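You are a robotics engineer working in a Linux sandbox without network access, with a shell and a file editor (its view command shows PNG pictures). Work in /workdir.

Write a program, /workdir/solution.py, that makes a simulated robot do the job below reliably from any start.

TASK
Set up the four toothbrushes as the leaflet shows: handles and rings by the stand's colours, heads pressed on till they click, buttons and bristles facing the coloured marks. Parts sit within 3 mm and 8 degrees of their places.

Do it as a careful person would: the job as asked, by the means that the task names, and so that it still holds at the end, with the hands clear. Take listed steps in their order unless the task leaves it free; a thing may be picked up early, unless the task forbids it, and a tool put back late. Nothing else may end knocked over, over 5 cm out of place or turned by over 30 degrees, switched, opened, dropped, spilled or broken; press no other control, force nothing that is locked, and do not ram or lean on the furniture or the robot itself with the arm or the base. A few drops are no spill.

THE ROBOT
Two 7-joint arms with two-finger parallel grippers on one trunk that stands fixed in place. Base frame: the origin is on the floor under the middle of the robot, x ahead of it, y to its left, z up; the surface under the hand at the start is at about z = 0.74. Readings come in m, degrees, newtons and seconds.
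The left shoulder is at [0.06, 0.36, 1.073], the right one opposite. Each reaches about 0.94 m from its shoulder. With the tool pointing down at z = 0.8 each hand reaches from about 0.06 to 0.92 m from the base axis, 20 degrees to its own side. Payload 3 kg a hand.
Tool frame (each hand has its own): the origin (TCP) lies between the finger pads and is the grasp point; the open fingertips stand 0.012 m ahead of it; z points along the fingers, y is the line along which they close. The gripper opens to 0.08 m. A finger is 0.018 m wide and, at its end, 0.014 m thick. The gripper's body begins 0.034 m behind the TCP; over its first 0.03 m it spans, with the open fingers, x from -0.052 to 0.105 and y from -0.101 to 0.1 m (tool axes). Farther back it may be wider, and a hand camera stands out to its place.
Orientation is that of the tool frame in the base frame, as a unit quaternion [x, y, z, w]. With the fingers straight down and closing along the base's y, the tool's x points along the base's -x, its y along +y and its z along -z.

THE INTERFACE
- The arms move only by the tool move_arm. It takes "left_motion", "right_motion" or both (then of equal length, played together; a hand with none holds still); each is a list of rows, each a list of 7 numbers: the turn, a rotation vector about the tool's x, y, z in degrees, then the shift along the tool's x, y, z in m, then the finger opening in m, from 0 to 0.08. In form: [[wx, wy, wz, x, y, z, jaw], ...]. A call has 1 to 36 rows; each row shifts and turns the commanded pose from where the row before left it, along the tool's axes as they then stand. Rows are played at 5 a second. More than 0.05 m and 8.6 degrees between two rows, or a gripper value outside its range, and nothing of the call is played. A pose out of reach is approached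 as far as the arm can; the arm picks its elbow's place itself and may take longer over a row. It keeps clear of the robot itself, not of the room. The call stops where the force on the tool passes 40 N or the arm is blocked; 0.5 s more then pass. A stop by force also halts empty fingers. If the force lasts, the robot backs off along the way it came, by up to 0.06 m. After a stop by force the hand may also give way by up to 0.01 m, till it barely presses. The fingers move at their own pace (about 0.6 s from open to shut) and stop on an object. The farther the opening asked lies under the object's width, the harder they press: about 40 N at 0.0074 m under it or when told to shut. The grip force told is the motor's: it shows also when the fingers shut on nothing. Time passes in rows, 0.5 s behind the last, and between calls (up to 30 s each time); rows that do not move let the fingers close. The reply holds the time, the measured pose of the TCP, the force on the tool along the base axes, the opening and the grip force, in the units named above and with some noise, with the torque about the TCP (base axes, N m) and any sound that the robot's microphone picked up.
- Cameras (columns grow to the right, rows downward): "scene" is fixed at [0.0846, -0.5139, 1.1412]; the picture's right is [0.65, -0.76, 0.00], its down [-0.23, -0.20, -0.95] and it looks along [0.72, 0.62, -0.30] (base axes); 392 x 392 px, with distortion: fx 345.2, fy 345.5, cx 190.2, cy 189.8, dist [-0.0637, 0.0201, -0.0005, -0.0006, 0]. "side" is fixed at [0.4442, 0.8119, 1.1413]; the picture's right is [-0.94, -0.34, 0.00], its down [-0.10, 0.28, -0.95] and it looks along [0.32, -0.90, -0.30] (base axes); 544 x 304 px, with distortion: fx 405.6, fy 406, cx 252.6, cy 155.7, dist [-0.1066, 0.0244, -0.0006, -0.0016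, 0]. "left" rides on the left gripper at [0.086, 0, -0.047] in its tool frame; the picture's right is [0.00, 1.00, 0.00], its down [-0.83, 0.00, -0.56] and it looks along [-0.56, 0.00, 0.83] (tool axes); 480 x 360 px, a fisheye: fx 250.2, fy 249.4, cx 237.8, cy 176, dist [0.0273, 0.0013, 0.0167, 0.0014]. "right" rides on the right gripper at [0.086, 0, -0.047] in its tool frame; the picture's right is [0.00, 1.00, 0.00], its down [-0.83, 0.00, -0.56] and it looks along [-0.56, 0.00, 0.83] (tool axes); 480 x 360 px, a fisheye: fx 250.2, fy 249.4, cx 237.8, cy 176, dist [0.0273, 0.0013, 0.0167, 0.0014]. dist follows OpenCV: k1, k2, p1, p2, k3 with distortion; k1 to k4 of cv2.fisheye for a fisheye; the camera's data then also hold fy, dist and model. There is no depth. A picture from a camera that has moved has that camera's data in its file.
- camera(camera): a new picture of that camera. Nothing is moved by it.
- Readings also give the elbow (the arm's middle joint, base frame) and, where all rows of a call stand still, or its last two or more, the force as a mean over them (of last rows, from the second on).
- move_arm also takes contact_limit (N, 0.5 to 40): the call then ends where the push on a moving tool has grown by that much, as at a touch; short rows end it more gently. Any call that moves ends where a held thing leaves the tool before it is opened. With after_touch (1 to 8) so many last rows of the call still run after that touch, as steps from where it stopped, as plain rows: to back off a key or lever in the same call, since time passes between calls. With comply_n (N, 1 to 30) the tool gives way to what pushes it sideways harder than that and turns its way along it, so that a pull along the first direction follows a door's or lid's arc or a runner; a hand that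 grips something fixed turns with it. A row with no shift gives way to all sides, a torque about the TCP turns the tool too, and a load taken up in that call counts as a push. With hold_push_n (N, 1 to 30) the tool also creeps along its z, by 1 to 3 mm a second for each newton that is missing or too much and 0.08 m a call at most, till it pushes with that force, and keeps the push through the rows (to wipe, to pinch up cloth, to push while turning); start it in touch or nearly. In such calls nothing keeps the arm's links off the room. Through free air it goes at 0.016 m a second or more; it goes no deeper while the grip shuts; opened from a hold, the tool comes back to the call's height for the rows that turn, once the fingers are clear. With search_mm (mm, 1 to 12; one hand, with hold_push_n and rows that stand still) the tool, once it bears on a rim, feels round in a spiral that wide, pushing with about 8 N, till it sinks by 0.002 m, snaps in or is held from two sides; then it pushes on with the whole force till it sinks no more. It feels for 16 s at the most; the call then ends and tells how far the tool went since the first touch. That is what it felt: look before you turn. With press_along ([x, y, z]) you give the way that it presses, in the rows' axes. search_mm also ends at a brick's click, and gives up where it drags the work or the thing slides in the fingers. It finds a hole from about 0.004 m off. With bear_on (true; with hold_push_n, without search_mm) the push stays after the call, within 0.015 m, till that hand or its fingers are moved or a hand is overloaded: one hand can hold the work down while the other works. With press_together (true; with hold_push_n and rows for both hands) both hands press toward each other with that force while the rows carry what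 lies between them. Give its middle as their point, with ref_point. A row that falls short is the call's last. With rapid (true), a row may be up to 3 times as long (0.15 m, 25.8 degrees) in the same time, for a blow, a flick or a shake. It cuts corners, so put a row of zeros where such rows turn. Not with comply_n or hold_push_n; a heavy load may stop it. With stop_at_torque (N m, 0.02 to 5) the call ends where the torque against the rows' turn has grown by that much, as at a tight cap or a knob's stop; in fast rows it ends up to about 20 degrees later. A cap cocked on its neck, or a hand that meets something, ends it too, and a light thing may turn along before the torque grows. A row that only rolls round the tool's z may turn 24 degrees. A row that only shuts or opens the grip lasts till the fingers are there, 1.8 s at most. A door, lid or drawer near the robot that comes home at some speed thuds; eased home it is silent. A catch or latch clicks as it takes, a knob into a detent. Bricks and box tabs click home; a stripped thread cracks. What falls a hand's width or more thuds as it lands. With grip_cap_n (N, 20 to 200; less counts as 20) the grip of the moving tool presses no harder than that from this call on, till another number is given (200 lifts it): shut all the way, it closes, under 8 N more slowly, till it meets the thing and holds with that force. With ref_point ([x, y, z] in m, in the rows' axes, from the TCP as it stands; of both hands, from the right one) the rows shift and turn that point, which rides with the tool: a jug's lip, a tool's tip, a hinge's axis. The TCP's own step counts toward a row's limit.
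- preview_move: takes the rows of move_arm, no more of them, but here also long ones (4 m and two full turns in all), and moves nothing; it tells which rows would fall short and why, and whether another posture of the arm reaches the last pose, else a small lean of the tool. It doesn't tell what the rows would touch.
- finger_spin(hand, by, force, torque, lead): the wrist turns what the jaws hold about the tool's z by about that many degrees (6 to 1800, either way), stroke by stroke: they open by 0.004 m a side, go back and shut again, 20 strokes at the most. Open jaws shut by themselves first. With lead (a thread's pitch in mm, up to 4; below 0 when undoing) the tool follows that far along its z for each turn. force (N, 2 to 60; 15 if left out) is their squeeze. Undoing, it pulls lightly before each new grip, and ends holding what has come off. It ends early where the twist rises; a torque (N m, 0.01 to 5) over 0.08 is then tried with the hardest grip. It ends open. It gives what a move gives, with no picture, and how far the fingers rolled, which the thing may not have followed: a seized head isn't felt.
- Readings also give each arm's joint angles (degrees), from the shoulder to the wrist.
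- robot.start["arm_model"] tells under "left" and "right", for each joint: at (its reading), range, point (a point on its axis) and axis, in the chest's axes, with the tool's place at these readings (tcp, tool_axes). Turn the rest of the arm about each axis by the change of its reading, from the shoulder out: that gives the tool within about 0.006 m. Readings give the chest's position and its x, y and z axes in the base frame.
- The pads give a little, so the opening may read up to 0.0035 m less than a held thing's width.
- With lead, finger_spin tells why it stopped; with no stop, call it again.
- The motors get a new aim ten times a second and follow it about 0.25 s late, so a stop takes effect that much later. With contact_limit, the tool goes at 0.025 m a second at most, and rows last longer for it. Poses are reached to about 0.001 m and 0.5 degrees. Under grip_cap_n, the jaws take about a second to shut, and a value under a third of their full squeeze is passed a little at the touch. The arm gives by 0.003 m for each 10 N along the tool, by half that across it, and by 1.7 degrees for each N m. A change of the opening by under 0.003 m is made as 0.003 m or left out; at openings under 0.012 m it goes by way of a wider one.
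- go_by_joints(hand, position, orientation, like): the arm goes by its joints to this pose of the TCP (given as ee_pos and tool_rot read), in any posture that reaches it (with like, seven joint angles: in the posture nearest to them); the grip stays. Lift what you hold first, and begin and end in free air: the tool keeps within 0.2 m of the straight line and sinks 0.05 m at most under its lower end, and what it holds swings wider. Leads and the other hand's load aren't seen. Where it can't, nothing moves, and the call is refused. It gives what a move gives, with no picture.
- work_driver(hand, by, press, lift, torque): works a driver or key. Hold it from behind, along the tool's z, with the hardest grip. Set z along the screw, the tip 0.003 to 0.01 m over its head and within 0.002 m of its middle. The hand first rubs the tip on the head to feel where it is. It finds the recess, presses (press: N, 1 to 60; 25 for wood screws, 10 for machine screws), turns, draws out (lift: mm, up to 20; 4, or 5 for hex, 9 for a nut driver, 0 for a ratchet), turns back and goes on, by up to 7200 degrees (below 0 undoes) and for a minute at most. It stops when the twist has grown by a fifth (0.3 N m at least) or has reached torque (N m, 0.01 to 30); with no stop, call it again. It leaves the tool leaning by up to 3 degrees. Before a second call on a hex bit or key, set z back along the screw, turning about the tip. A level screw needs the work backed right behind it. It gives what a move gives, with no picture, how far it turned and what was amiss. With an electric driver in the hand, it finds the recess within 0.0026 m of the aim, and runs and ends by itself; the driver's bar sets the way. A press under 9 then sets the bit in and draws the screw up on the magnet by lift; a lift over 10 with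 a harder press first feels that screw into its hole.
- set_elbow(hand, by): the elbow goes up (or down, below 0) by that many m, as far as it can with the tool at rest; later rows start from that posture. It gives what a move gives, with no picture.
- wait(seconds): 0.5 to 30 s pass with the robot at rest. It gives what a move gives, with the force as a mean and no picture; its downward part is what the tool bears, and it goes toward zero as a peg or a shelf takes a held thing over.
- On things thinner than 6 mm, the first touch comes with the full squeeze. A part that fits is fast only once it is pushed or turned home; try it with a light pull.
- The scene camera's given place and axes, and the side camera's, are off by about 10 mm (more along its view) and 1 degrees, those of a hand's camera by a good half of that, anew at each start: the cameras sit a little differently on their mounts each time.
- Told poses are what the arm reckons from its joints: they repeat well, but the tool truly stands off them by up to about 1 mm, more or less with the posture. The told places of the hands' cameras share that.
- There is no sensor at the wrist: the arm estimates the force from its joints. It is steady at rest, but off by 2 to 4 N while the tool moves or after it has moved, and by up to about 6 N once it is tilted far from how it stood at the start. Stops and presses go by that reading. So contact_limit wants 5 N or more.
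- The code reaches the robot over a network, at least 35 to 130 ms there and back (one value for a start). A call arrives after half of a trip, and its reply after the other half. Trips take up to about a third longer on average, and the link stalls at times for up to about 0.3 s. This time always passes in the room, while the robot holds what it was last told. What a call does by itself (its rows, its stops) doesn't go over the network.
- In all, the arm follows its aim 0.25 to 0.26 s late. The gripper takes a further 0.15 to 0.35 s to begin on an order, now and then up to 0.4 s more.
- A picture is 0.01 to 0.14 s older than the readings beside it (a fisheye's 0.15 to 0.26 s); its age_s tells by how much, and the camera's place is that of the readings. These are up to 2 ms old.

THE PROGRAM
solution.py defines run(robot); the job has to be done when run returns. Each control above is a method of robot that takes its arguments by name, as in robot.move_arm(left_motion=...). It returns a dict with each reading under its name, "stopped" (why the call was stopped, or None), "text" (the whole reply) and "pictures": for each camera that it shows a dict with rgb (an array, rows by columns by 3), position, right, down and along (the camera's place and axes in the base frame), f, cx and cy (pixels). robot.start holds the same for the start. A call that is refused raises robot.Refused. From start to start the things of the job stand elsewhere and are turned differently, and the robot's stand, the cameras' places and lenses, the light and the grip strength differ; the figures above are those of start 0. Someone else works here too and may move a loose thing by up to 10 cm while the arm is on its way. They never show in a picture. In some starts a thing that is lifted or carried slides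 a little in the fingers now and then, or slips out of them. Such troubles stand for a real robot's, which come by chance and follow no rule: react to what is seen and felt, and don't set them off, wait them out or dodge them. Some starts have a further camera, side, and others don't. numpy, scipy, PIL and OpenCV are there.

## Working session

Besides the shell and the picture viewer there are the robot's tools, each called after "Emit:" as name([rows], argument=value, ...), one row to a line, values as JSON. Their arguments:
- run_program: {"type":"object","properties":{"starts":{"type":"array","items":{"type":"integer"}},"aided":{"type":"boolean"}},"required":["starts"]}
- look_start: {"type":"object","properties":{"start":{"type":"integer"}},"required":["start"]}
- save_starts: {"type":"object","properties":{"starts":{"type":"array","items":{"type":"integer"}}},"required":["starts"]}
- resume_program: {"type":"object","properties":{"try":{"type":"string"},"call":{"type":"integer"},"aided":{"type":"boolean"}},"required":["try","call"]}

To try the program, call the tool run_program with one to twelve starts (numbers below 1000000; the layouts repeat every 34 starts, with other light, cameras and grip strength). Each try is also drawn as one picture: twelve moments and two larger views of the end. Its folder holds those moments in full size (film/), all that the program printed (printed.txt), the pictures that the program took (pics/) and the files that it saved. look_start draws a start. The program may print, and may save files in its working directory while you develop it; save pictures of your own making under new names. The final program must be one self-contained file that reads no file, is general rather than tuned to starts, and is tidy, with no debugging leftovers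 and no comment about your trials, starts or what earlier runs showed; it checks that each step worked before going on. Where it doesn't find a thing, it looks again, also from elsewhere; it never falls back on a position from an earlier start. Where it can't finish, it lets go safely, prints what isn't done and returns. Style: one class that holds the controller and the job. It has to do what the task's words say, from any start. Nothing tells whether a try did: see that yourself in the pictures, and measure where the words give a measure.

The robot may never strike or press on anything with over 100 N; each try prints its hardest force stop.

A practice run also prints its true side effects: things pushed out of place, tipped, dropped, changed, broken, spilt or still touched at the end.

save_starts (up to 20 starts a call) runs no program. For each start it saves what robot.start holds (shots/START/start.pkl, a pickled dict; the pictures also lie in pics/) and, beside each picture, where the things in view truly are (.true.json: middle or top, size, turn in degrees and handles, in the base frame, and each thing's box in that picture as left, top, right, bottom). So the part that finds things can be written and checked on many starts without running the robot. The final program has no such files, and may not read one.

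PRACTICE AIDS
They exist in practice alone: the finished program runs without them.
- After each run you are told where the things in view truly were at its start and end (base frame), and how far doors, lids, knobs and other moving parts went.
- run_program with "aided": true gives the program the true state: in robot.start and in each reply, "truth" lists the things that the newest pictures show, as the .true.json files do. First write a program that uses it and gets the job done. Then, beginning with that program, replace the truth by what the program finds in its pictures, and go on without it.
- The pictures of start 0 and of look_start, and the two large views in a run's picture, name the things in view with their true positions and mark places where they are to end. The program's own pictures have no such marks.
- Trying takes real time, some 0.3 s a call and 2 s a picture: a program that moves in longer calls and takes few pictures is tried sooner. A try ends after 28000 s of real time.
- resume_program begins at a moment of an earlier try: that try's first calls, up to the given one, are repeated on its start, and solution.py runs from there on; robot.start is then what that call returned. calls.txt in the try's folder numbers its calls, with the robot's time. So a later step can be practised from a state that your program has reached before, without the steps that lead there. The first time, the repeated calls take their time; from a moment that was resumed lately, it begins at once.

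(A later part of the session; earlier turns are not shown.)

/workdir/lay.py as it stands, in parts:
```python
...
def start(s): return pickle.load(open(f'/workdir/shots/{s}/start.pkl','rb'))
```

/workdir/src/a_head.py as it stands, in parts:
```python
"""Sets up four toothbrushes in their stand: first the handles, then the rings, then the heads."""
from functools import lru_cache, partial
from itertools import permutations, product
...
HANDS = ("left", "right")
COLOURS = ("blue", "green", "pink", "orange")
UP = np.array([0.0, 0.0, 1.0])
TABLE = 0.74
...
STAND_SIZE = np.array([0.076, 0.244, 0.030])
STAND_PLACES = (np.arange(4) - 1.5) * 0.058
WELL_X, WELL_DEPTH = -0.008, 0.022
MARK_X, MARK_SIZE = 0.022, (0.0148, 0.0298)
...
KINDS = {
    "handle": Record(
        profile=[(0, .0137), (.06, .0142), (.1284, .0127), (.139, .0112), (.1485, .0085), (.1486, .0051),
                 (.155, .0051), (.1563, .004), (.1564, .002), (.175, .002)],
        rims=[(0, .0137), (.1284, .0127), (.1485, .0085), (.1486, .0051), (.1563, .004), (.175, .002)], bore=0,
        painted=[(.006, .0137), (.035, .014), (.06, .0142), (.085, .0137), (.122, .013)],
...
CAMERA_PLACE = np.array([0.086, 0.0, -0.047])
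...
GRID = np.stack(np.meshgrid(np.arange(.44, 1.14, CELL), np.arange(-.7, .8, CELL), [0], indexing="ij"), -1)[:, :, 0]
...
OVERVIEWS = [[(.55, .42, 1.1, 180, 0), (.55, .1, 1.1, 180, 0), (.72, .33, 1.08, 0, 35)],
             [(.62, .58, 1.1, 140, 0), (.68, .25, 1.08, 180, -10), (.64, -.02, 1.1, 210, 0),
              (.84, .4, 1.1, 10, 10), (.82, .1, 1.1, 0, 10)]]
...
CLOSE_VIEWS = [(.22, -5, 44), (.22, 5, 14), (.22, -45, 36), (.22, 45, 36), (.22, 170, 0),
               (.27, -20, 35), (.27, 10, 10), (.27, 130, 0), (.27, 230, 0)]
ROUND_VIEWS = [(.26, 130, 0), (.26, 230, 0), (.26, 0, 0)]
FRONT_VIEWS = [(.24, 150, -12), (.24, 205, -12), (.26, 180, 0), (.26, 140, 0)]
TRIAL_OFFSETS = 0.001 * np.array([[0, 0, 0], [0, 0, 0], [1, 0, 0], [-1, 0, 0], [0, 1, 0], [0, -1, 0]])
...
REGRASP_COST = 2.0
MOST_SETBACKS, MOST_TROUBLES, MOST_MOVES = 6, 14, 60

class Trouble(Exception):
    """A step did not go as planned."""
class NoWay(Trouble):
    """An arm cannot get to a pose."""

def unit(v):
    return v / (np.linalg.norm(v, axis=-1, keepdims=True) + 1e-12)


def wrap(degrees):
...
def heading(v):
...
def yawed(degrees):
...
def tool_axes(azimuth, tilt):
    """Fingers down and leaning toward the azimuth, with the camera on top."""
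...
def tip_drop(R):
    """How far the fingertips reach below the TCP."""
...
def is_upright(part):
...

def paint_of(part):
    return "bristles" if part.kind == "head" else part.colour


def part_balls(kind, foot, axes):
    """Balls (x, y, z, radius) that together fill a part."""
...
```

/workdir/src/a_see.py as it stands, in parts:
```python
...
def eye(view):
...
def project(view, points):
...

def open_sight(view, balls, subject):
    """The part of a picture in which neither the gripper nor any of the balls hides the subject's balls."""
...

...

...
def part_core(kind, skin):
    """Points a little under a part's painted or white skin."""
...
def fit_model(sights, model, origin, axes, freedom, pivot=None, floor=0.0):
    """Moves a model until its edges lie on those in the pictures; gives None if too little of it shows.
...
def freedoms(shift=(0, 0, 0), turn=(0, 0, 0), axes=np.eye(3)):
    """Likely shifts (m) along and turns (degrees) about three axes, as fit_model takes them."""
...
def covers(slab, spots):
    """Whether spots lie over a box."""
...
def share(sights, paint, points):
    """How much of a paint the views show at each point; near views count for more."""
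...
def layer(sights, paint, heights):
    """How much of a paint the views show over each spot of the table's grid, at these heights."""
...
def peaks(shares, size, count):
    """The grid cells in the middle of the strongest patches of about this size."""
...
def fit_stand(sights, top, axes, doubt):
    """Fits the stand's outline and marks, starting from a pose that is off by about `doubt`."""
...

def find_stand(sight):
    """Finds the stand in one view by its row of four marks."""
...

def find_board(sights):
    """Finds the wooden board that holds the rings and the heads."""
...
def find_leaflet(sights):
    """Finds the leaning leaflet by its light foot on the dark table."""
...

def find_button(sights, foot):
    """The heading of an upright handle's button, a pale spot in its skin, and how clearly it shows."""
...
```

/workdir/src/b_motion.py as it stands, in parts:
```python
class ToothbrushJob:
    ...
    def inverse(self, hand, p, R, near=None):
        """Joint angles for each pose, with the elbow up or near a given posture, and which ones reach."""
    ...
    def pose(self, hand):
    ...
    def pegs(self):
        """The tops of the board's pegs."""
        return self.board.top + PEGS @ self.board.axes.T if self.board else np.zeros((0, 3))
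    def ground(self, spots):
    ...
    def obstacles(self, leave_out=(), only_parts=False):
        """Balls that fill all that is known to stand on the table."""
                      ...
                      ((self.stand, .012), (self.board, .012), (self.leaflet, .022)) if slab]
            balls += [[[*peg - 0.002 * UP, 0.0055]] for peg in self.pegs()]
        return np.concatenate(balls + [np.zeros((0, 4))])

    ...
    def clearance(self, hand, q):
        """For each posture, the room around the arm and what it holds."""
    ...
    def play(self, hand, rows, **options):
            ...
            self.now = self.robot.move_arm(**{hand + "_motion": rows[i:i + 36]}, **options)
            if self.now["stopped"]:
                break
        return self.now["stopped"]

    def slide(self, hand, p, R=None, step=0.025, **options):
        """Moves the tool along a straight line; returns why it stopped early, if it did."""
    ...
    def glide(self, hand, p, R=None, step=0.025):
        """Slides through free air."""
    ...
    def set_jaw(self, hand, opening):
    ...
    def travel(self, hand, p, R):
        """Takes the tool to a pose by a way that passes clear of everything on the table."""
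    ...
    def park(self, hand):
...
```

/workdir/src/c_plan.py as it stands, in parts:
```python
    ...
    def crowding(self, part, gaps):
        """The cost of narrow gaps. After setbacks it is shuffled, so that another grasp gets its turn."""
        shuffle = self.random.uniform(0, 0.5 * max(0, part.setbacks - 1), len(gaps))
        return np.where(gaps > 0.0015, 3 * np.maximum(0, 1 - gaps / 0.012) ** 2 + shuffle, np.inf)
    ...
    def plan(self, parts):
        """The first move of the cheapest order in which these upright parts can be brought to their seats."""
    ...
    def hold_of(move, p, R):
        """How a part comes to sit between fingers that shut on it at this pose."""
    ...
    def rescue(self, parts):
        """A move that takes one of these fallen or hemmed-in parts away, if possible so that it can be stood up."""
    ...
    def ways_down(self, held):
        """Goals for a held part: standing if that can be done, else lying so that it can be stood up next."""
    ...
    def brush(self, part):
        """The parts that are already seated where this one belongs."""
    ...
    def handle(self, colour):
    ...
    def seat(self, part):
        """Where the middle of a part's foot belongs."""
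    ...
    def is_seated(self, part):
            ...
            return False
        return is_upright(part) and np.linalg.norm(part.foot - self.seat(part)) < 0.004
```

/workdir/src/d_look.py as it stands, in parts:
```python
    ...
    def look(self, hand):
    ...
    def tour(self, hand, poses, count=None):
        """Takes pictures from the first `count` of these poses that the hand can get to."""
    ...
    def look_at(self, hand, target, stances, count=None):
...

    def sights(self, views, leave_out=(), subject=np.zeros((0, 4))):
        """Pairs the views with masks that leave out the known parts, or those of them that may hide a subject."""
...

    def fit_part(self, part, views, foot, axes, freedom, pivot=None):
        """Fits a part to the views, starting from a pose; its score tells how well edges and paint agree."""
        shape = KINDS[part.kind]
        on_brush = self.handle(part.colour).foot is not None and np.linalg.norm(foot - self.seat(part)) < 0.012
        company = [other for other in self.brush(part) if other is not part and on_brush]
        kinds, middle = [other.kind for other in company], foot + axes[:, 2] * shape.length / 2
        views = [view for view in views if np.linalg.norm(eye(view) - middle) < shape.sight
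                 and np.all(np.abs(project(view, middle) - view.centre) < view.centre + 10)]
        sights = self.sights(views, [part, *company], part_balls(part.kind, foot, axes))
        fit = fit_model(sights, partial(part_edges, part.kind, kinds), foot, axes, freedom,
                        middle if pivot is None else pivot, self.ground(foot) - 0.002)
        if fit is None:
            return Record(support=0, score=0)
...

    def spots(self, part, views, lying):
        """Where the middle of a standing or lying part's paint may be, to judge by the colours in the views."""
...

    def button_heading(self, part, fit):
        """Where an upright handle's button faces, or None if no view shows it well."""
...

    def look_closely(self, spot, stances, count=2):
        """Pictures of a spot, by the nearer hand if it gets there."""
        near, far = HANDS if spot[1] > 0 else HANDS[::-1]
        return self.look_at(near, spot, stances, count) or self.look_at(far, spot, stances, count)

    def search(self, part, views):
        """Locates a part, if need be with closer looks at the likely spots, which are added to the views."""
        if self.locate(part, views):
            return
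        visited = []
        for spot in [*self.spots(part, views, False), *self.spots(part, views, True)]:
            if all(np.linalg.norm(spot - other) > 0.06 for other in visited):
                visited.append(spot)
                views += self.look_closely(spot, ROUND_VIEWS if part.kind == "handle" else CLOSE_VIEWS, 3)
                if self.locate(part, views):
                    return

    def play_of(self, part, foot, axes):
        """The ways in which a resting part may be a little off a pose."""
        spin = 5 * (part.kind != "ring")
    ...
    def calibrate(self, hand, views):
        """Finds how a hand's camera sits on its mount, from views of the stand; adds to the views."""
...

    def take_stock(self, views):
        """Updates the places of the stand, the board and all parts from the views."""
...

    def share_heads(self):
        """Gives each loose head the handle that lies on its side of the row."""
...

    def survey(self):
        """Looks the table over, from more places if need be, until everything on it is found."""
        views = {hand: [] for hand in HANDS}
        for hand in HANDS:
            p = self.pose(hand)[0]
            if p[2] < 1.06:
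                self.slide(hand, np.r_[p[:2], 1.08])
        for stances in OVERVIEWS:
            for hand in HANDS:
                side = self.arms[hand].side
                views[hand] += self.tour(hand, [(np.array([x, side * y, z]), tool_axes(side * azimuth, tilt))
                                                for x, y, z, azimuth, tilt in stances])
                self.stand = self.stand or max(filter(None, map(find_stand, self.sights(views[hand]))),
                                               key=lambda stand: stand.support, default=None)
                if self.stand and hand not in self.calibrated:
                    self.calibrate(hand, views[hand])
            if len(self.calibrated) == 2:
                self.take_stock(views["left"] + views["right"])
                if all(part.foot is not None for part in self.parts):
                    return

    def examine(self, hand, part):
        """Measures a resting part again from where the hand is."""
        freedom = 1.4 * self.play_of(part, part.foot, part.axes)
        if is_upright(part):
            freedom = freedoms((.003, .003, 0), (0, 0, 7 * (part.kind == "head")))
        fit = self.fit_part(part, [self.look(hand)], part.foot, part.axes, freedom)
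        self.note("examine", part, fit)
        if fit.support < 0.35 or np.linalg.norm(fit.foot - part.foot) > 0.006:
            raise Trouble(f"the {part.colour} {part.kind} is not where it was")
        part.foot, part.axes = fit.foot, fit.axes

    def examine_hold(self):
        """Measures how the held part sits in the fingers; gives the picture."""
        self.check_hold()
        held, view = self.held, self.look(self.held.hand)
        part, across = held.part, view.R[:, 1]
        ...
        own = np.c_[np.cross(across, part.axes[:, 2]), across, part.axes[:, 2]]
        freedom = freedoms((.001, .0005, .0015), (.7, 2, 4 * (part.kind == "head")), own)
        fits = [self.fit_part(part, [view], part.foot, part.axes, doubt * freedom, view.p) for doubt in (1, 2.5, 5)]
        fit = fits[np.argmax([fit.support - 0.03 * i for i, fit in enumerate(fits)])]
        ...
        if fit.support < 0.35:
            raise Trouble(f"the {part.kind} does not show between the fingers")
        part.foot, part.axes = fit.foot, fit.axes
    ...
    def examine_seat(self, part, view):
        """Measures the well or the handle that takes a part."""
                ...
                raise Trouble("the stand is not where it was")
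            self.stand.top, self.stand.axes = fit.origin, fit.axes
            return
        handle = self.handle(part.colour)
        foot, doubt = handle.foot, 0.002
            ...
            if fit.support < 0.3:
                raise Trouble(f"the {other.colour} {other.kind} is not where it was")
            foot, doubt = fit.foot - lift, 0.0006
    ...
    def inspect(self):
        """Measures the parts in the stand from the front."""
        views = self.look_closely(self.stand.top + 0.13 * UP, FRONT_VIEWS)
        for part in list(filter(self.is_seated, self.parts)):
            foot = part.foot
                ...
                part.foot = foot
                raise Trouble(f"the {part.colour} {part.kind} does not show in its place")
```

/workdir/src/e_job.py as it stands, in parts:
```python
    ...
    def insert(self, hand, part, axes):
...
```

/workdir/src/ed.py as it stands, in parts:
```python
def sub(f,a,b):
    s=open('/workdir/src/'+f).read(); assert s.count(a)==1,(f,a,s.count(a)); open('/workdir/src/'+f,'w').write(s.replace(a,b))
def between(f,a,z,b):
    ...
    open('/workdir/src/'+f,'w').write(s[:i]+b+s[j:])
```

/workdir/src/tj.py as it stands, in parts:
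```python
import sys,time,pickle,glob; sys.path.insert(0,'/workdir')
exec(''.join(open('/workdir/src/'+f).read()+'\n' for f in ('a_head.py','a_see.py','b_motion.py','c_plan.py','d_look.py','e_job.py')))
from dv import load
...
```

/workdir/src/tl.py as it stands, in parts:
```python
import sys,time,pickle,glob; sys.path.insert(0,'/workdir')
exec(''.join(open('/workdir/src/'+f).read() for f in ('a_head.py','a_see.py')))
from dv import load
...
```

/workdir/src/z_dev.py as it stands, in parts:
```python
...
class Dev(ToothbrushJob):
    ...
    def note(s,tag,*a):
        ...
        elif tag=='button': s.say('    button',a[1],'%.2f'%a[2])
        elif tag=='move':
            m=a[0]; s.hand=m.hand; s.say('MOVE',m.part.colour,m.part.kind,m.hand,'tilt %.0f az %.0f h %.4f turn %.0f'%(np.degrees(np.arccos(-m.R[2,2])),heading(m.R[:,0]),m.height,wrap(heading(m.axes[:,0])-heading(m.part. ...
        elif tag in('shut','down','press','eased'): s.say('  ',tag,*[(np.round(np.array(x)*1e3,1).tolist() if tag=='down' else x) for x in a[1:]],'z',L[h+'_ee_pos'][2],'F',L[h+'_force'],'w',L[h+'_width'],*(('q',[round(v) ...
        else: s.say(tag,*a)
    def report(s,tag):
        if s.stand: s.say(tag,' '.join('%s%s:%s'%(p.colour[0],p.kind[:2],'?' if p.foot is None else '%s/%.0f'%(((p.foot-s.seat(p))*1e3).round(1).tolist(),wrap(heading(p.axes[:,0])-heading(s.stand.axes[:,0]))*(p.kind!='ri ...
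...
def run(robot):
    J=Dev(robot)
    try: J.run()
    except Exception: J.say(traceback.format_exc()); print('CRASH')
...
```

View /workdir/v/a.png

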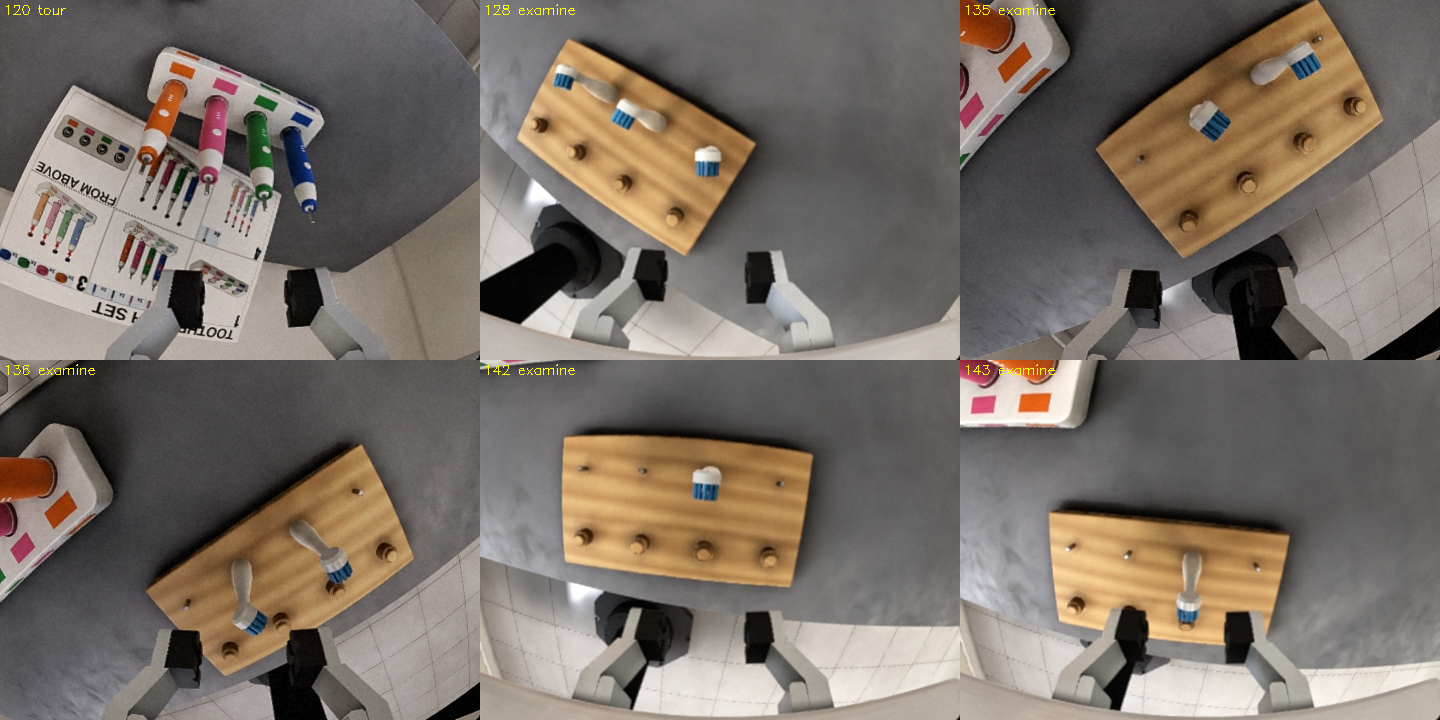

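```bash
cd /workdir/src; cat > /tmp/e1.py <<'E'
import sys; sys.path.insert(0,'/workdir/src')
from ed import *
sub('a_head.py','MOST_SETBACKS, MOST_TROUBLES, MOST_MOVES = 6, 14, 60','MOST_SETBACKS, MOST_TROUBLES, MOST_MOVES = 9, 18, 70')
sub('c_plan.py','0.5 * max(0, part.setbacks - 1)','0.4 * max(0, part.setbacks - 2)')
sub('c_plan.py','''        return is_upright(part) and np.linalg.norm(part.foot - self.seat(part)) < 0.004
''','''        offset = part.foot - self.seat(part)
        return is_upright(part) and np.linalg.norm(offset[:2]) < 0.004 and abs(offset[2]) < 0.014
''')
sub('b_motion.py','''            balls += [[[*peg - 0.002 * UP, 0.0055]] for peg in self.pegs()]
''','''            balls += [[[*peg + rise * UP, 0.0055]] for peg in self.pegs() for rise in (-0.004, 0.004)]
''')
sub('b_motion.py','''        """The tops of the board's pegs."""''','''        """The points on the board's pegs at which a ring can rest."""''')
sub('b_motion.py','''            if self.now["stopped"]:
                break
        return''','''            if self.held and self.held.part.kind == "head" and "snap" in self.now["text"]:
                self.held.part.clicked = True
            if self.now["stopped"]:
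                break
        return''')
sub('a_see.py','''def find_button(''','''def settle(part, sights, spot, ground):
    """Poses near a spot in which a fallen part rests on the ground and covers its paints, the best first."""
    is_head, random = part.kind == "head", np.random.default_rng(0)
    middle = np.array([.006 * is_head, 0, np.mean(KINDS[part.kind].paint_heights)])
    balls = part_balls(part.kind, -middle, np.eye(3))
    cores = [(paint, part_core(part.kind, skin) - middle) for paint, skin in
             ((paint_of(part), "painted"), ("white", "white")) if getattr(KINDS[part.kind], skin) or is_head]
    means = np.array([[*spot[:2], turn, lean, 0] for turn in range(0, 360, 30) for lean in (90, 50)])
    spreads, rows = np.tile([.008, .008, 15, 12, 90 * is_head], (len(means), 1)), np.arange(len(means))[:, None]
    for _ in range(6):
        trials = means[:, None] + spreads[:, None] * random.normal(size=(len(means), 70, 5))
        axes = Rotation.from_euler("ZYZ", trials[..., 2:].reshape(-1, 3), degrees=True).as_matrix()
        middles = trials[..., :3].reshape(-1, 1, 3) * [1, 1, 0]
        centres = middles + balls[:, :3] @ axes.transpose(0, 2, 1)
        middles[:, 0, 2] = (ground(centres) + balls[:, 3] - centres[..., 2]).max(1)
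        scores = sum(share(sights, paint, middles + core @ axes.transpose(0, 2, 1)).mean(1) for paint, core in cores)
        best = np.argsort(-scores.reshape(len(means), -1))[:, :10]
        means, spreads = trials[rows, best].mean(1), 0.7 * trials[rows, best].std(1) + 0.3 * spreads
    poses = []
    for i in sorted(best[:, 0] + rows[:, 0] * trials.shape[1], key=lambda i: -scores[i]):
        if all(axes[i][:, 2] @ other[:, 2] < 0.98 or (is_head and axes[i][:, 0] @ other[:, 0] < 0.9) for _, other in poses):
            poses.append((middles[i, 0] - axes[i] @ middle, axes[i]))
    return poses


def find_button(''')

between('d_look.py','    def sights(self','    def fit_part(','''    def look_closely(self, spot, stances, count=2):
        """Pictures of a spot, by the nearer hand if it gets there."""
        near, far = HANDS if spot[1] > 0 else HANDS[::-1]
        return self.look_at(near, spot, stances, count) or self.look_at(far, spot, stances, count)

    def sights(self, views, leave_out=(), subject=np.zeros((0, 4))):
        """Pairs the views with masks that leave out the known parts, or those of them that may hide a subject."""
        balls = self.obstacles(leave_out, only_parts=True)
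        return [(view, open_sight(view, balls, subject)) for view in views]

''')
sub('d_look.py','''        on_brush = self.handle(part.colour).foot is not None and np.linalg.norm(foot - self.seat(part)) < 0.012
''','''        on_brush = self.handle(part.colour).foot is not None and np.linalg.norm(foot - self.seat(part)) < 0.015
''')
sub('d_look.py','''        views = [view for view in views if np.linalg.norm(eye(view) - middle) < shape.sight
                 and np.all(np.abs(project(view, middle) - view.centre) < view.centre + 10)]
        sights = self.sights(views, [part, *company], part_balls(part.kind, foot, axes))
        fit = fit_model(sights, partial(part_edges, part.kind, kinds), foot, axes, freedom,
                        middle if pivot is None else pivot, self.ground(foot) - 0.002)
''','''        sights = self.sights(showing_well(views, middle, shape.sight), [part, *company], part_balls(part.kind, foot, axes))
        floor = self.ground(foot) - 0.002 if part.kind == "handle" and axes[2, 2] > 0.9 else 0
        fit = fit_model(sights, partial(part_edges, part.kind, kinds), foot, axes, freedom,
                        middle if pivot is None else pivot, floor)
''')
sub('a_see.py','''def open_sight(''','''def showing_well(views, point, distance):
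    """The views that show a point from no more than this distance."""
    return [view for view in views if np.linalg.norm(eye(view) - point) < distance
            and np.all(np.abs(project(view, point) - view.centre) < view.centre + 10)]


def open_sight(''')
between('d_look.py','    def spots(self','    def button_heading(','''    def spots(self, part, views, fallen):
        """Where the middle of a standing or fallen part's paint may be, to judge by the colours in the views."""
        shape, rest = KINDS[part.kind], self.ground(GRID)
        if part.kind == "handle" and not fallen:
            rest = rest - WELL_DEPTH * covers(self.stand, GRID)
        marks = Record(top=self.stand.top + MARK_X * self.stand.axes[:, 0], axes=self.stand.axes,
                       size=STAND_SIZE * [0.4, 1, 1])
        heights = [shape.profile[0][1]] if fallen else shape.paint_heights
        size = shape.length / 6 if fallen and part.kind == "handle" else max(shape.width / 3, 0.004)
        shares = layer(self.sights(views, [part]), paint_of(part), [rest + height for height in heights])
        shares *= ~covers(marks, GRID) & ~covers(self.leaflet, GRID + TABLE * UP)
        return [GRID[cell] + (rest[cell] + np.mean(heights)) * UP for cell in peaks(shares, size, 3)]

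    def likely_poses(self, part):
        """Where a part was last, in its seat, and a ring on the board's pegs."""
        poses = [] if part.foot is None else [(part.foot, part.axes)]
        if part.kind == "handle":
            poses += [(self.seat(part), self.stand.axes)] * (not poses)
        elif self.is_seated(self.handle(part.colour)):
            poses += [(self.seat(part) + proud * UP, self.stand.axes) for proud in (0, .006, .011)]
        return poses + [(peg, np.eye(3)) for peg in self.pegs() if part.kind == "ring" and not self.is_seated(part)]

    def standing_poses(self, part, views):
        """Upright poses that put a part's paint on the spots where the views show it."""
        middle = [.006 * (part.kind == "head"), 0, np.mean(KINDS[part.kind].paint_heights)]
        for spot, turn in product(self.spots(part, views, False), range(0, 360, 30 if part.kind == "head" else 360)):
            if part.kind != "ring" or np.all(np.linalg.norm((self.pegs() - spot)[:, :2], axis=1) > 0.012):
                yield spot - yawed(turn) @ middle, yawed(turn)

    def fallen_poses(self, part, views):
        for spot in self.spots(part, views, True):
            sights = self.sights(showing_well(views, spot, KINDS[part.kind].sight), [part])
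            if sights:
                yield from settle(part, sights, spot, self.ground)[:5]

    def locate(self, part, views):
        """Finds a part in the views, wherever it stands or lies; tells whether it did."""
        choices = [self.likely_poses(part), self.standing_poses(part, views), self.fallen_poses(part, views)]
        others = [other.foot for other in self.parts if other is not part and other.kind == part.kind
                  and other.foot is not None]
        part.near = part.near if part.foot is None else part.foot
        part.foot, best = None, Record(score=0)
        for poses, handicap in zip(choices[:1] if part.clicked else choices, (0, 0, 0.05)):
            fits = [self.fit_part(part, views, foot, axes, 2 * self.play_of(part, foot, axes)) for foot, axes in poses
                    if all(np.linalg.norm(foot - other) > 0.012 for other in others)]
            fit = max(fits, key=lambda fit: fit.score, default=Record(score=0))
            if fit.score > 0.3:
                fit = self.fit_part(part, views, fit.foot, fit.axes, 0.7 * self.play_of(part, fit.foot, fit.axes))
            self.note("locate", part, fit, fits)
            if fit.score - handicap > best.score:
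                best = fit
            if best.score > 0.6:
                break
        if best.score < 0.45:
            return False
        if part.kind == "handle" and is_upright(best):
            facing = self.button_heading(part, best)
            if facing is None:
                part.near = best.foot
                return False
            best.axes = yawed(facing)
            best.foot[2] = self.ground(best.foot) - WELL_DEPTH * covers(self.stand, best.foot)
        part.foot, part.axes = best.foot, best.axes
        return True

''')
between('d_look.py','''    def look_closely(self, spot, stances, count=2):
        """Pictures of a spot, by the nearer hand if it gets there."""
        near, far = HANDS if spot[1] > 0 else HANDS[::-1]
        return self.look_at(near, spot, stances, count) or self.look_at(far, spot, stances, count)

    def search(''','    def play_of(','''    def search(self, part, views):
        """Locates a part, if need be with closer looks at the likely spots, which are added to the views."""
        if self.locate(part, views):
            return
        spots = [] if part.near is None else [np.r_[part.near[:2], TABLE + 0.03]]
        visited = []
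        for spot in spots + self.spots(part, views, True) + self.spots(part, views, False):
            if all(np.linalg.norm((spot - other)[:2]) > 0.06 for other in visited):
                visited.append(spot)
                views += self.look_closely(spot, ROUND_VIEWS if part.kind == "handle" else CLOSE_VIEWS, 3)
                if self.locate(part, views):
                    return

''')
between('d_look.py','    def take_stock(','    def share_heads(','''    def find_furniture(self, views):
        """Updates the places of the stand, the board and the leaflet."""
        sights = self.sights(views)
        fit = fit_stand(sights, self.stand.top, self.stand.axes, 0.003)
        if not fit or fit.support < 0.6:
            moved = find_stand(sights)
            fit = moved and fit_stand(sights, moved.top, moved.axes, 0.003)
        if fit and fit.support > 0.6:
            self.stand.top, self.stand.axes = np.r_[fit.origin[:2], self.stand.top[2]], fit.axes
        self.board = find_board(sights) or self.board
        self.leaflet = find_leaflet(sights) or self.leaflet
        self.reaches.clear()

    def missing(self, *kinds):
        return [part for part in self.wanted(*kinds) if part.foot is None]

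    def take_stock(self, views, last_chance):
        """Finds all things in the views; a hand goes down for the small parts once it knows where the handles are."""
        self.find_furniture(views)
        if any(map(self.is_seated, self.parts)):
            views += self.look_closely(self.stand.top + 0.13 * UP, FRONT_VIEWS)
        for part in sorted(self.wanted("handle"), key=lambda part: part.foot is None):
            self.search(part, views)
        if last_chance or not self.missing("handle"):
            if self.board and not all(map(self.is_seated, self.parts)):
                views += self.look_closely(self.board.top + 0.03 * UP, CLOSE_VIEWS)
            for part in sorted(self.wanted("ring", "head"), key=lambda part: part.foot is None):
                self.search(part, views)
            self.share_heads()

''')
between('d_look.py','    def survey(','    def examine_hold(','''    def survey(self):
        """Looks the table over, from more places if need be, until everything on it is found."""
        views = {hand: [] for hand in HANDS}
        for hand in HANDS:
            p = self.pose(hand)[0]
            if p[2] < 1.06:
                self.slide(hand, np.r_[p[:2], 1.08])
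            self.set_jaw(hand, 0.08)
        for stances in OVERVIEWS:
            for hand in HANDS:
                side = self.arms[hand].side
                views[hand] += self.tour(hand, [(np.array([x, side * y, z]), tool_axes(side * azimuth, tilt))
                                                for x, y, z, azimuth, tilt in stances])
                self.stand = self.stand or find_stand(self.sights(views[hand]))
                if self.stand and hand not in self.calibrated:
                    self.calibrate(hand, views[hand])
            if len(self.calibrated) == 2:
                self.take_stock(views["left"] + views["right"], stances is OVERVIEWS[-1])
                if not self.missing(*KINDS):
                    return
        if len(self.calibrated) < 2:
            raise Trouble("the stand does not show well")

    def examine(self, hand, part):
        """Measures a resting part again from where the hand is."""
        freedom, leeway = 1.4 * self.play_of(part, part.foot, part.axes), 0.012
        if is_upright(part):
            freedom, leeway = freedoms((.003, .003, 0), (0, 0, 7 * (part.kind == "head"))), 0.006
        fit = self.fit_part(part, [self.look(hand)], part.foot, part.axes, freedom)
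        self.note("examine", part, fit)
        middle = KINDS[part.kind].length / 2 * UP
        if fit.support < 0.35 or np.linalg.norm(fit.foot - part.foot + (fit.axes - part.axes) @ middle) > leeway:
            raise Trouble(f"the {name(part)} is not where it was")
        part.foot, part.axes = fit.foot, fit.axes

''')
sub('d_look.py','''        freedom = freedoms((.001, .0005, .0015), (.7, 2, 4 * (part.kind == "head")), own)
''','''        freedom = freedoms((.0004, .0004, .0015), (.7, 2, 4 * (part.kind == "head")), own)
''')
sub('d_look.py','''            self.stand.top, self.stand.axes = fit.origin, fit.axes
            return
''','''            self.stand.top, self.stand.axes = np.r_[fit.origin[:2], self.stand.top[2]], fit.axes
            return
''')
sub('d_look.py','f"the {other.colour} {other.kind} is not where it was"','f"the {name(other)} is not where it was"')
sub('d_look.py','f"the {part.colour} {part.kind} does not show in its place"','f"the {name(part)} does not show in its place"')
sub('d_look.py','f"the {part.kind} does not show between the fingers"','f"the {name(part)} does not show between the fingers"')
sub('a_head.py','''def paint_of(''','''def name(part):
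    return f"head for the {part.colour} handle" if part.kind == "head" else f"{part.colour} {part.kind}"


def paint_of(''')
between('a_see.py','def find_stand(','def find_board(','''def find_stand(sights):
    """Finds the stand by its row of four marks, in the view that shows it best."""
    height, stands = TABLE + STAND_SIZE[2], []
    for sight in sights:
        marks = [(colour, GRID[cell] + height * UP) for colour in COLOURS
                 for cell in peaks(layer([sight], colour, [height]), 0.008, 6)]
        for (_, first), (_, last) in permutations(marks, 2):
            if abs(np.linalg.norm(last - first) - np.ptp(STAND_PLACES)) > 0.02:
                continue
            colours = [next((colour for colour, spot in marks if np.linalg.norm(spot - place) < 0.008), None)
                       for place in np.linspace(first, last, 4)]
            if set(colours) == set(COLOURS):
                axes = yawed(heading(last - first) - 90)
                fit = fit_model([sight], stand_edges, (first + last) / 2 - MARK_X * axes[:, 0], axes,
                                freedoms((.004, .004, .01), (1, 1, 1)))
                if fit and fit.support > 0.65:
                    stands.append(Record(top=np.r_[fit.origin[:2], height], axes=yawed(heading(fit.axes[:, 0])),
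                                         size=STAND_SIZE, colours=colours, support=fit.support))
    return max(stands, key=lambda stand: stand.support, default=None)


''')
E
python /tmp/e1.py; grep -n "\bname\b" *.py | grep -v "^t\|^z_" | cut -c1-150
```

```text
a_head.py:141:def name(part):
a_see.py:16:    paints = {name: np.clip((half - np.abs(wrap(hue - middle))) / 4 + 0.5, 0, 1)
a_see.py:18:              for name, (middle, half, least, most) in PAINTS.items()}
c_plan.py:182:        at = Record(**{name: values[free] for name, values in vars(at).items()})
d_look.py:251:            raise Trouble(f"the {name(part)} is not where it was")
d_look.py:268:            raise Trouble(f"the {name(part)} does not show between the fingers")
d_look.py:289:                raise Trouble(f"the {name(other)} is not where it was")
d_look.py:300:                raise Trouble(f"the {name(part)} does not show in its place")
```

```bash
cd /workdir/src; sed -i 's/def name(part)/def label(part)/; s/{name(part)}/{label(part)}/; s/{name(other)}/{label(other)}/' a_head.py d_look.py
cat > /tmp/e2.py <<'E'
import sys; sys.path.insert(0,'/workdir/src')
from ed import *
between('a_see.py','    cores = [(paint, part_core(','    means = np.array([[*spot','''    cores = {paint_of(part): part_core(part.kind, "painted"), "white": part_core(part.kind, "white")}
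''')
sub('a_see.py','''        scores = sum(share(sights, paint, middles + core @ axes.transpose(0, 2, 1)).mean(1) for paint, core in cores)
''','''        scores = sum(share(sights, paint, middles + (core - middle) @ axes.transpose(0, 2, 1)).mean(1)
                     for paint, core in cores.items() if len(core))
''')
E
python /tmp/e2.py
cat > e_job.py <<'E'

    # ------------------------------------------------------------------ handling

    def hover(self, hand, p, R, rise):
        """Goes above and behind a pose, from where the camera looks down at it; gives the rise."""
        behind = -(R @ CAMERA_PLACE) * [1, 1, 0]
        for extra, back in sorted(product(np.arange(0, .2, .02), (1, .5, 0)),
                                  key=lambda option: option[0] + 0.08 * (1 - option[1])):
            above = p + (rise + extra) * UP
            q, reached = self.inverse(hand, np.linspace(above + back * behind, above, 5), R)
            if reached.all() and self.clearance(hand, q).min() > 0.009:
                self.travel(hand, above + back * behind, R)
                return rise + extra
        raise NoWay("there is no room above a place")

    def descend(self, hand, p, R, entry, beyond=0.0):
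        """Lowers the tool to a pose, steering until it is `entry` above it; gives the height that remains."""
        for height in (entry + 0.008, entry + 0.003, entry + 0.0015, -beyond):
            if self.slide(hand, p + height * UP, R, step=0.005 if height > entry else 0.003, contact_limit=7):
                break
        return self.pose(hand)[0][2] - p[2]

    def top_of(self, part):
        """The height of the highest point at a part's place."""
        parts = [part, *self.brush(part)] if self.is_seated(part) else [part]
        return max(part_balls(one.kind, one.foot, one.axes)[:, 2:].sum(1).max() for one in parts)

    def pick(self, move):
        """Takes a part and lifts it off its place, or only a little if it is just to be turned there."""
        part, hand, R = move.part, move.hand, move.R
        grasp = partial(self.grasp_point, part, move.height, move.offset, R)
        self.set_jaw(hand, move.opening)
        rise = self.hover(hand, grasp(), R, max(self.top_of(part) + 0.03 - grasp()[2], 0.05))
        for _ in range(2):
            self.examine(hand, part)
            self.glide(hand, grasp() + rise * UP, R)
        if self.descend(hand, grasp(), R, 0.003) > 0.003:
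            raise Trouble(f"something is in the way to the {label(part)}")
        self.examine(hand, part)
        if np.linalg.norm((grasp() - self.pose(hand)[0])[:2]) > 0.0005:
            self.slide(hand, np.r_[grasp()[:2], self.pose(hand)[0][2]], R, contact_limit=7)
        self.set_jaw(hand, 0.0)
        self.note("shut", part)
        if not 0.5 < self.now[hand + "_width"] / KINDS[part.kind].width < 2.2:
            self.set_jaw(hand, move.opening)
            raise Trouble(f"the fingers have missed the {label(part)}")
        p, R = self.pose(hand)
        self.held = self.hold_of(move, p, R)
        if not (move.goal and move.goal.in_place):
            self.glide(hand, p + (KINDS[part.kind].depth + 0.01) * UP, step=0.006)
        elif part.kind != "head":
            self.glide(hand, p + 0.003 * UP)
        self.examine_hold()

    def check_hold(self):
        held = self.held
        if self.now[held.hand + "_width"] < 0.003 or "left the tool" in self.now["text"]:
            held.part.near, held.part.foot, self.held = self.pose(held.hand)[0], None, None
            self.set_jaw(held.hand, held.opening)
            raise Trouble(f"the {label(held.part)} has slipped out of the fingers")

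    def tool_for(self, goal):
        """The tool's pose at which the held part is let go at a goal; a ring drops the last bit onto its seat."""
        part, R = self.held.part, goal.axes @ self.held.axes.T
        foot = self.seat(part) if goal.is_seat else goal.foot
        p = foot - R @ self.held.foot
        if goal.is_seat and part.kind == "ring":
            p[2] = max(p[2] + 0.0025, foot[2] + 0.001 + tip_drop(R))
        return p, R

    def align(self, goal):
        """Turns the held part to a goal where it is, and lowers it there."""
        hand, (p, R) = self.held.hand, self.tool_for(goal)
        self.slide(hand, np.r_[p[:2], self.pose(hand)[0][2]], R)
        self.check_hold()
        self.slide(hand, p - 0.001 * UP, R, step=0.002, contact_limit=7)

    def put(self, goal):
        """Brings the held part upright to a goal and lets it go there."""
        part, hand = self.held.part, self.held.hand
        if goal.in_place:
            self.align(goal)
        elif goal.is_seat:
            self.insert(goal)
        else:
            self.lower(goal)
        self.check_hold()
        if goal.is_seat and part.kind == "head":
            self.press()
        p, R = self.pose(hand)
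        part.foot = self.seat(part) if goal.is_seat else np.r_[(p + R @ self.held.foot)[:2], goal.foot[2]]
        part.axes = goal.axes
        self.release(self.top_of(part) + 0.035)
        self.examine(hand, part)

    def lower(self, goal):
        """Lowers the held part onto a free spot."""
        hand = self.held.hand
        rise = self.hover(hand, *self.tool_for(goal), 0.025)
        p, R = self.tool_for(goal)
        self.glide(hand, p + rise * UP, R)
        self.examine_hold()
        if self.descend(hand, *self.tool_for(goal), 0.0, 0.003) > 0.007:
            raise Trouble(f"something is under the {label(self.held.part)}")

    def insert(self, goal):
        """Lowers the held part into its well or onto its handle, looking anew whenever it meets the rim."""
        part, hand, shape = self.held.part, self.held.hand, KINDS[self.held.part.kind]
        for offset in TRIAL_OFFSETS:
            rise = self.hover(hand, *self.tool_for(goal), shape.depth + 0.02)
            self.examine_seat(part, self.examine_hold())
            p, R = self.tool_for(goal)
            self.glide(hand, p + rise * UP, R)
            self.examine_hold()
            p, R = self.tool_for(goal)
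            self.glide(hand, p + offset + rise * UP, R)
            left = self.descend(hand, p + offset, R, shape.mouth, 0.001)
            self.note("down", part, offset, left)
            self.check_hold()
            if part.kind == "head" and left > shape.inside:
                self.push(12)
                left = self.pose(hand)[0][2] - p[2]
                self.note("nudged", part, offset, left)
            if left < shape.inside:
                self.examine_hold()
                if np.linalg.norm((part.foot - self.seat(part))[:2]) < 0.005:
                    if part.kind != "ring" and self.askew(part) > 3:
                        self.align(goal)
                    return
            self.slide(hand, p + rise * UP, R, step=0.01)
        raise Trouble(f"the {label(part)} does not go in")

    def push(self, force):
        hand = self.held.hand
        self.play(hand, [[0, 0, 0, 0, 0, 0, 0]] * 10, hold_push_n=force, press_along=(-UP @ self.pose(hand)[1]).tolist())

    def press(self):
        """Presses the held head down, harder each time, until it clicks."""
        part, hand = self.held.part, self.held.hand
        for force in (14, 20, 25, 30):
            if not part.clicked:
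                self.push(force)
                self.note("press", part, force)
        for _ in range(4):
            if not part.clicked and 20 < self.now[hand + "_force"][2] < 36:
                self.slide(hand, self.pose(hand)[0] - 0.001 * UP)
                self.note("press", part, "more")
        for _ in range(4):
            push = self.now[hand + "_force"][2]
            if push > 5:
                self.slide(hand, self.pose(hand)[0] + 0.0003 * (push - 2) * UP)
        self.note("eased", part)

    def release(self, height):
        held, self.held = self.held, None
        self.set_jaw(held.hand, held.opening)
        p = self.pose(held.hand)[0]
        self.glide(held.hand, np.r_[p[:2], max(height, p[2] + 0.02)], step=0.012)

    def set_down(self):
        """Frees the hand of its part: in its seat if it is there, else on a free spot, else on what lies below."""
        self.check_hold()
        held, part, hand = self.held, self.held.part, self.held.hand
        p, R = self.pose(hand)
        part.foot, part.axes = p + R @ held.foot, R @ held.axes
        for goal in [] if self.is_seated(part) else self.ways_down(held):
            try:
                p, R = self.tool_for(goal)
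                self.glide(hand, p + self.hover(hand, p, R, 0.04) * UP, R)
            except NoWay:
                continue
            self.note("set down", part, goal)
            with suppress(Unseen):
                self.examine_hold()
            self.descend(hand, *self.tool_for(goal), 0.0, 0.004)
            break
        else:
            self.slide(hand, np.r_[self.pose(hand)[0][:2], TABLE], step=0.005, contact_limit=7)
        self.check_hold()
        p, R = self.pose(hand)
        part.foot, part.axes = p + R @ held.foot, R @ held.axes
        self.note("let go", part)
        self.release(self.top_of(part) + 0.035)
        part.near, part.foot = part.foot, None

    # ------------------------------------------------------------------ the job

    def askew(self, part):
        return abs(wrap(heading(part.axes[:, 0]) - heading(self.stand.axes[:, 0])))

    def is_done(self, part):
        if not self.is_seated(part):
            return False
        if part.kind == "head":
            return part.clicked and self.askew(part) < 6.5
        if any(other.kind == "head" for other in self.brush(part)):
            return True
        return self.askew(part) < 3.5 if part.kind == "handle" else part.foot[2] - self.seat(part)[2] < 0.0025

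    def wanted(self, *kinds):
        """The parts of these kinds, but for those of a toothbrush that has been given up."""
        hopeless = {part.colour for part in self.parts if part.setbacks >= MOST_SETBACKS}
        return [part for part in self.parts if part.kind in kinds and part.colour not in hopeless]

    def next_move(self):
        """The next move of the first step that is not finished, once the steps before it have been inspected."""
        for kind in KINDS:
            waiting = [part for part in self.wanted(kind) if not self.is_done(part)]
            if not waiting and kind not in self.inspected:
                self.inspect()
                self.inspected.add(kind)
                return self.next_move()
            if waiting:
                self.inspected.discard(kind)
                seen = [part for part in waiting if part.foot is not None]
                upright = list(filter(is_upright, seen))
                move = (self.rescue([part for part in seen if not is_upright(part)]) or self.plan(upright)
                        or self.rescue([part for part in upright if not self.is_seated(part)]))
                if move:
                    return move
                self.concern = waiting[0]
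                self.concern.setbacks += 2
                raise Trouble(f"the {label(self.concern)} is not to be seen or not to be reached")
        return None

    def work(self):
        """Makes move after move; after any trouble it frees the hand and looks everything over."""
        unsure, troubles = True, 0
        for _ in range(MOST_MOVES):
            try:
                if self.held:
                    self.set_down()
                self.concern = None
                if unsure:
                    self.survey()
                move = self.next_move()
                if move is None:
                    return
                self.note("move", move)
                self.concern, unsure = move.part, move.goal is None
                move.part.setbacks += unsure
                self.pick(move)
                if move.goal:
                    self.put(move.goal)
            except (Trouble, self.robot.Refused) as trouble:
                self.note("TROUBLE", trouble)
                print(f"Looking again: {trouble}.")
                unsure, troubles = True, troubles + 1
                if self.concern:
                    self.concern.setbacks += 1
                if troubles == MOST_TROUBLES:
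                    return

    def run(self):
        self.work()
        with suppress(Trouble, self.robot.Refused):
            if self.held:
                self.set_down()
        for hand in HANDS:
            with suppress(Trouble, self.robot.Refused):
                self.park(hand)
        undone = [label(part) for part in self.parts if not self.is_done(part)]
        print("Not done: " + ", ".join(undone) + "." if undone else "All four toothbrushes are set up.")


def run(robot):
    ToothbrushJob(robot).run()
E
cat > /tmp/e3.py <<'E'
import sys; sys.path.insert(0,'/workdir/src')
from ed import *
sub('a_head.py','from functools import','from contextlib import suppress\nfrom functools import')
sub('a_head.py','''def unit(v)''','''class Unseen(Trouble):
    """A held part does not show where it should."""


def unit(v)''')
sub('d_look.py','raise Trouble(f"the {label(part)} does not show between','raise Unseen(f"the {label(part)} does not show between')
E
python /tmp/e3.py; sed -n 1,60p d_look.py | head -5; tail -3 d_look.py
```

```text
    # ------------------------------------------------------------------ looking

    def look(self, hand):
        self.now = self.robot.wait(seconds=0.5)
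        picture = self.robot.camera(camera=hand)["pictures"][hand]
                part.foot = foot
                raise Trouble(f"the {label(part)} does not show in its place")
```

```bash
cd /workdir/src; cat > /tmp/e4.py <<'E'
import sys; sys.path.insert(0,'/workdir/src')
from ed import *
sub('e_job.py','''                    if part.kind != "ring" and self.askew(part) > 3:
''','''                    if part.kind == "head" and self.askew(part) > 3:
''')
between('e_job.py','    def wanted(','            if not waiting and','''    def wanted(self, *kinds):
        """The parts of these kinds that have not been given up."""
        return [part for part in self.parts if part.kind in kinds and part.setbacks < MOST_SETBACKS]

    def next_move(self):
        """The next move of the first step that is not finished, once the steps before it have been inspected."""
        hopeless = {part.colour for part in self.parts if part.setbacks >= MOST_SETBACKS}
        for kind in KINDS:
            waiting = [part for part in self.wanted(kind) if part.colour not in hopeless and not self.is_done(part)]
''')
sub('d_look.py','list(filter(self.is_seated, self.parts))','list(filter(self.is_seated, self.wanted(*KINDS)))')
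between('z_dev.py',"        elif tag=='move':","        elif tag in('shut'",'''        elif tag=='move':
            m=a[0]; g=m.goal; s.hand=m.hand; s.say('MOVE',m.part.colour,m.part.kind,m.hand,'tilt %.0f az %.0f h %.4f'%(np.degrees(np.arctan2(m.R[2,0],-m.R[2,2])),heading(m.R[:,1])-90,m.height),*(('turn %.0f'%wrap(heading(g.axes[:,0])-heading(m.part.axes[:,0])),'seat' if g.is_seat else 'spare','inplace'*bool(g.in_place)) if g else ('RESCUE open %.3f cost %.1f up %.2f'%(m.opening,m.cost,m.part.axes[2,2]),)),m.part.foot.round(3).tolist())
        elif tag=='set down': s.say('  setdown',a[1].foot.round(3).tolist(),'up %.2f cost %.1f'%(a[1].axes[2,2],a[1].cost))
        elif tag=='let go': s.say('  letgo',a[0].foot.round(4).tolist(),'up %.2f'%a[0].axes[2,2],'z',L[h+'_ee_pos'][2],'F',L[h+'_force'],'w',L[h+'_width'])
''')
sub('z_dev.py',"tag in('shut','down','press','eased')","tag in('shut','down','nudged','press','eased')")
sub('z_dev.py',"if tag=='down' else x","if tag in('down','nudged') else x")
sub('z_dev.py',"def run(robot):","""    def pick(s,m):
        super().pick(m)
        k=m.part.kind; s.count[k]=s.count.get(k,0)+bool(m.goal and not m.goal.in_place)
        if k in DROPS and s.count[k]==s.when[k] and k not in s.dropped:
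            s.dropped.add(k); h=m.hand; p,R=s.pose(h); u=s.rng.uniform()
            if u>.4:
                g=s.tool_for(m.goal)[0]; f=s.rng.uniform(.1,.9); top=max(p[2],(g[2]+.06 if k!='handle' else 1.07) if f>.5 else p[2]+s.rng.uniform(.02,.1))
                for top in np.arange(top,1.15,.02):
                    to=np.r_[(p+f*(g-p))[:2],top]; q,ok=s.inverse(h,np.linspace(np.r_[p[:2],top],to,8),R)
                    if ok.all() and s.clearance(h,q).min()>.012:
                        s.glide(h,np.r_[p[:2],top]); s.glide(h,to); break
            s.say('DROP',k,s.pose(h)[0].round(3).tolist()); s.set_jaw(h,.05); s.now=s.robot.wait(seconds=1); s.heard()
            s.now['text']+=' left the tool'; s.check_hold()
DROPS=__DROPS__
def run(robot):""")
sub('z_dev.py',"    J=Dev(robot)\n","    J=Dev(robot); J.rng=np.random.default_rng(int(abs(robot.start['left_ee_pos'][0]*1e4+robot.start['right_ee_pos'][1]*1e7))); J.count={}; J.dropped=set(); J.when={k:J.rng.integers(1,5) for k in KINDS}\n")
E
python /tmp/e4.py; cd ..; cat > mk.sh <<'E'
#!/bin/bash
cd /workdir/src; cat a_head.py <(echo) a_see.py <(echo; echo; echo) b_motion.py <(echo) c_plan.py <(echo) d_look.py e_job.py $1 | sed "s/__DROPS__/'$2'.split()/" > ../solution.py
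python -m pyflakes ../solution.py 2>/dev/null; python -m py_compile ../solution.py
E
./mk.sh z_dev.py
cat > src/t_f.py <<'E'
from t_o import *
run=sys.argv[1]; idx=eval(sys.argv[2]); L=dviews(run); J=Off()
J.stand,J.board,J.parts,J.held=pickle.loads(L[idx[0]]['state']); J.held=None
for p in J.parts:
    p.__dict__.setdefault('near',None); p.__dict__.setdefault('setbacks',0)
V=[L[i]['v'] for i in idx]
t=time.time(); J.find_furniture(V); print('furn %.1fs'%(time.time()-t),J.leaflet and (J.leaflet.top,heading(J.leaflet.axes[:,1])-90))
T={t['name']+str(np.round(t['centre'],2)):t for i in idx for t in L[i]['truth']}.values()
print([(t['centre'],t['yaw']) for t in T if 'leaf' in t['name']])
for p in J.parts:
    t=time.time(); ok=J.locate(p,V)
    n={'handle':f'{p.colour} toothbrush handle','ring':f'{p.colour} marker ring','head':'brush head'}[p.kind]
    if ok:
        c=p.foot+p.axes[:,2]*KINDS[p.kind].length/2; tt=min([x for x in T if x['name']==n],key=lambda x:np.linalg.norm(x['centre']-c))
        print(label(p),((c-tt['centre'])*1e3).round(1),p.axes[:,2].round(2),J.notes.get(id(p)),'%.1fs'%(time.time()-t))
    else: print(label(p),'MISSING',J.notes.get(id(p)),'%.1fs'%(time.time()-t))
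t=time.time(); J.inspected=set(KINDS); m=J.next_move(); print('%.1fs'%(time.time()-t),label(m.part),m.hand,m.height,m.R[:,2],m.goal is None and m.cost)
if m.goal is None:
    t=time.time(); g=next(J.ways_down(J.hold_of(m,m.p,m.R))); print('%.1fs'%(time.time()-t),g)
E
cd src; python t_f.py 015_start211 'range(34,44)'
```

```text
furn 0.5s (array([ 0.9341, -0.0855,  0.8711]), 5.070735475903803)
[([0.957, -0.084, 0.873], -85.0)]
blue handle [-0.8  0.2  0.8] [-0.07 -1.    0.01] ['0.02(0.04)/0.00', '0.28(0.35)/0.13', '0.64(0.78)/0.31'] 1.4s
green handle [ 0.6 -0.7 -0.5] [0. 0. 1.] ['0.79(0.50)/0.00', 'b0.45'] 0.3s
pink handle [ 0.1 -0.8 -0.5] [0. 0. 1.] ['0.78(0.63)/0.00', 'b0.38'] 0.4s
orange handle [-0.6  0.2 -0.5] [0. 0. 1.] ['0.84(0.94)/0.00', 'b0.37'] 0.2s
blue ring [ 0.7 -0.4  0. ] [0. 0. 1.] ['0.88(0.57)/0.00'] 0.1s
green ring [ 0.6 -0.   0. ] [0. 0. 1.] ['0.77(0.77)/0.00'] 0.2s
pink ring [ 0.5 -0.   0. ] [0. 0. 1.] ['0.79(0.66)/0.00'] 0.2s
orange ring [ -0.6   1.1 -10. ] [0. 0. 1.] ['0.67(0.43)/0.63'] 0.1s
head for the orange handle [2.7 0.4 0.3] [0. 0. 1.] ['0.90(0.69)/0.00'] 0.1s
head for the green handle [2.7 0.8 0.3] [0. 0. 1.] ['0.82(0.41)/0.00'] 0.2s
head for the pink handle [ 2.7 -0.3  0.3] [0. 0. 1.] ['0.85(0.37)/0.00'] 0.2s
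head for the blue handle [2.8 0.2 0.3] [0. 0. 1.] ['0.77(0.77)/0.00'] 0.1s
1.1s green handle left 0.133 [ 0.4537 -0.4553 -0.766 ] False
```

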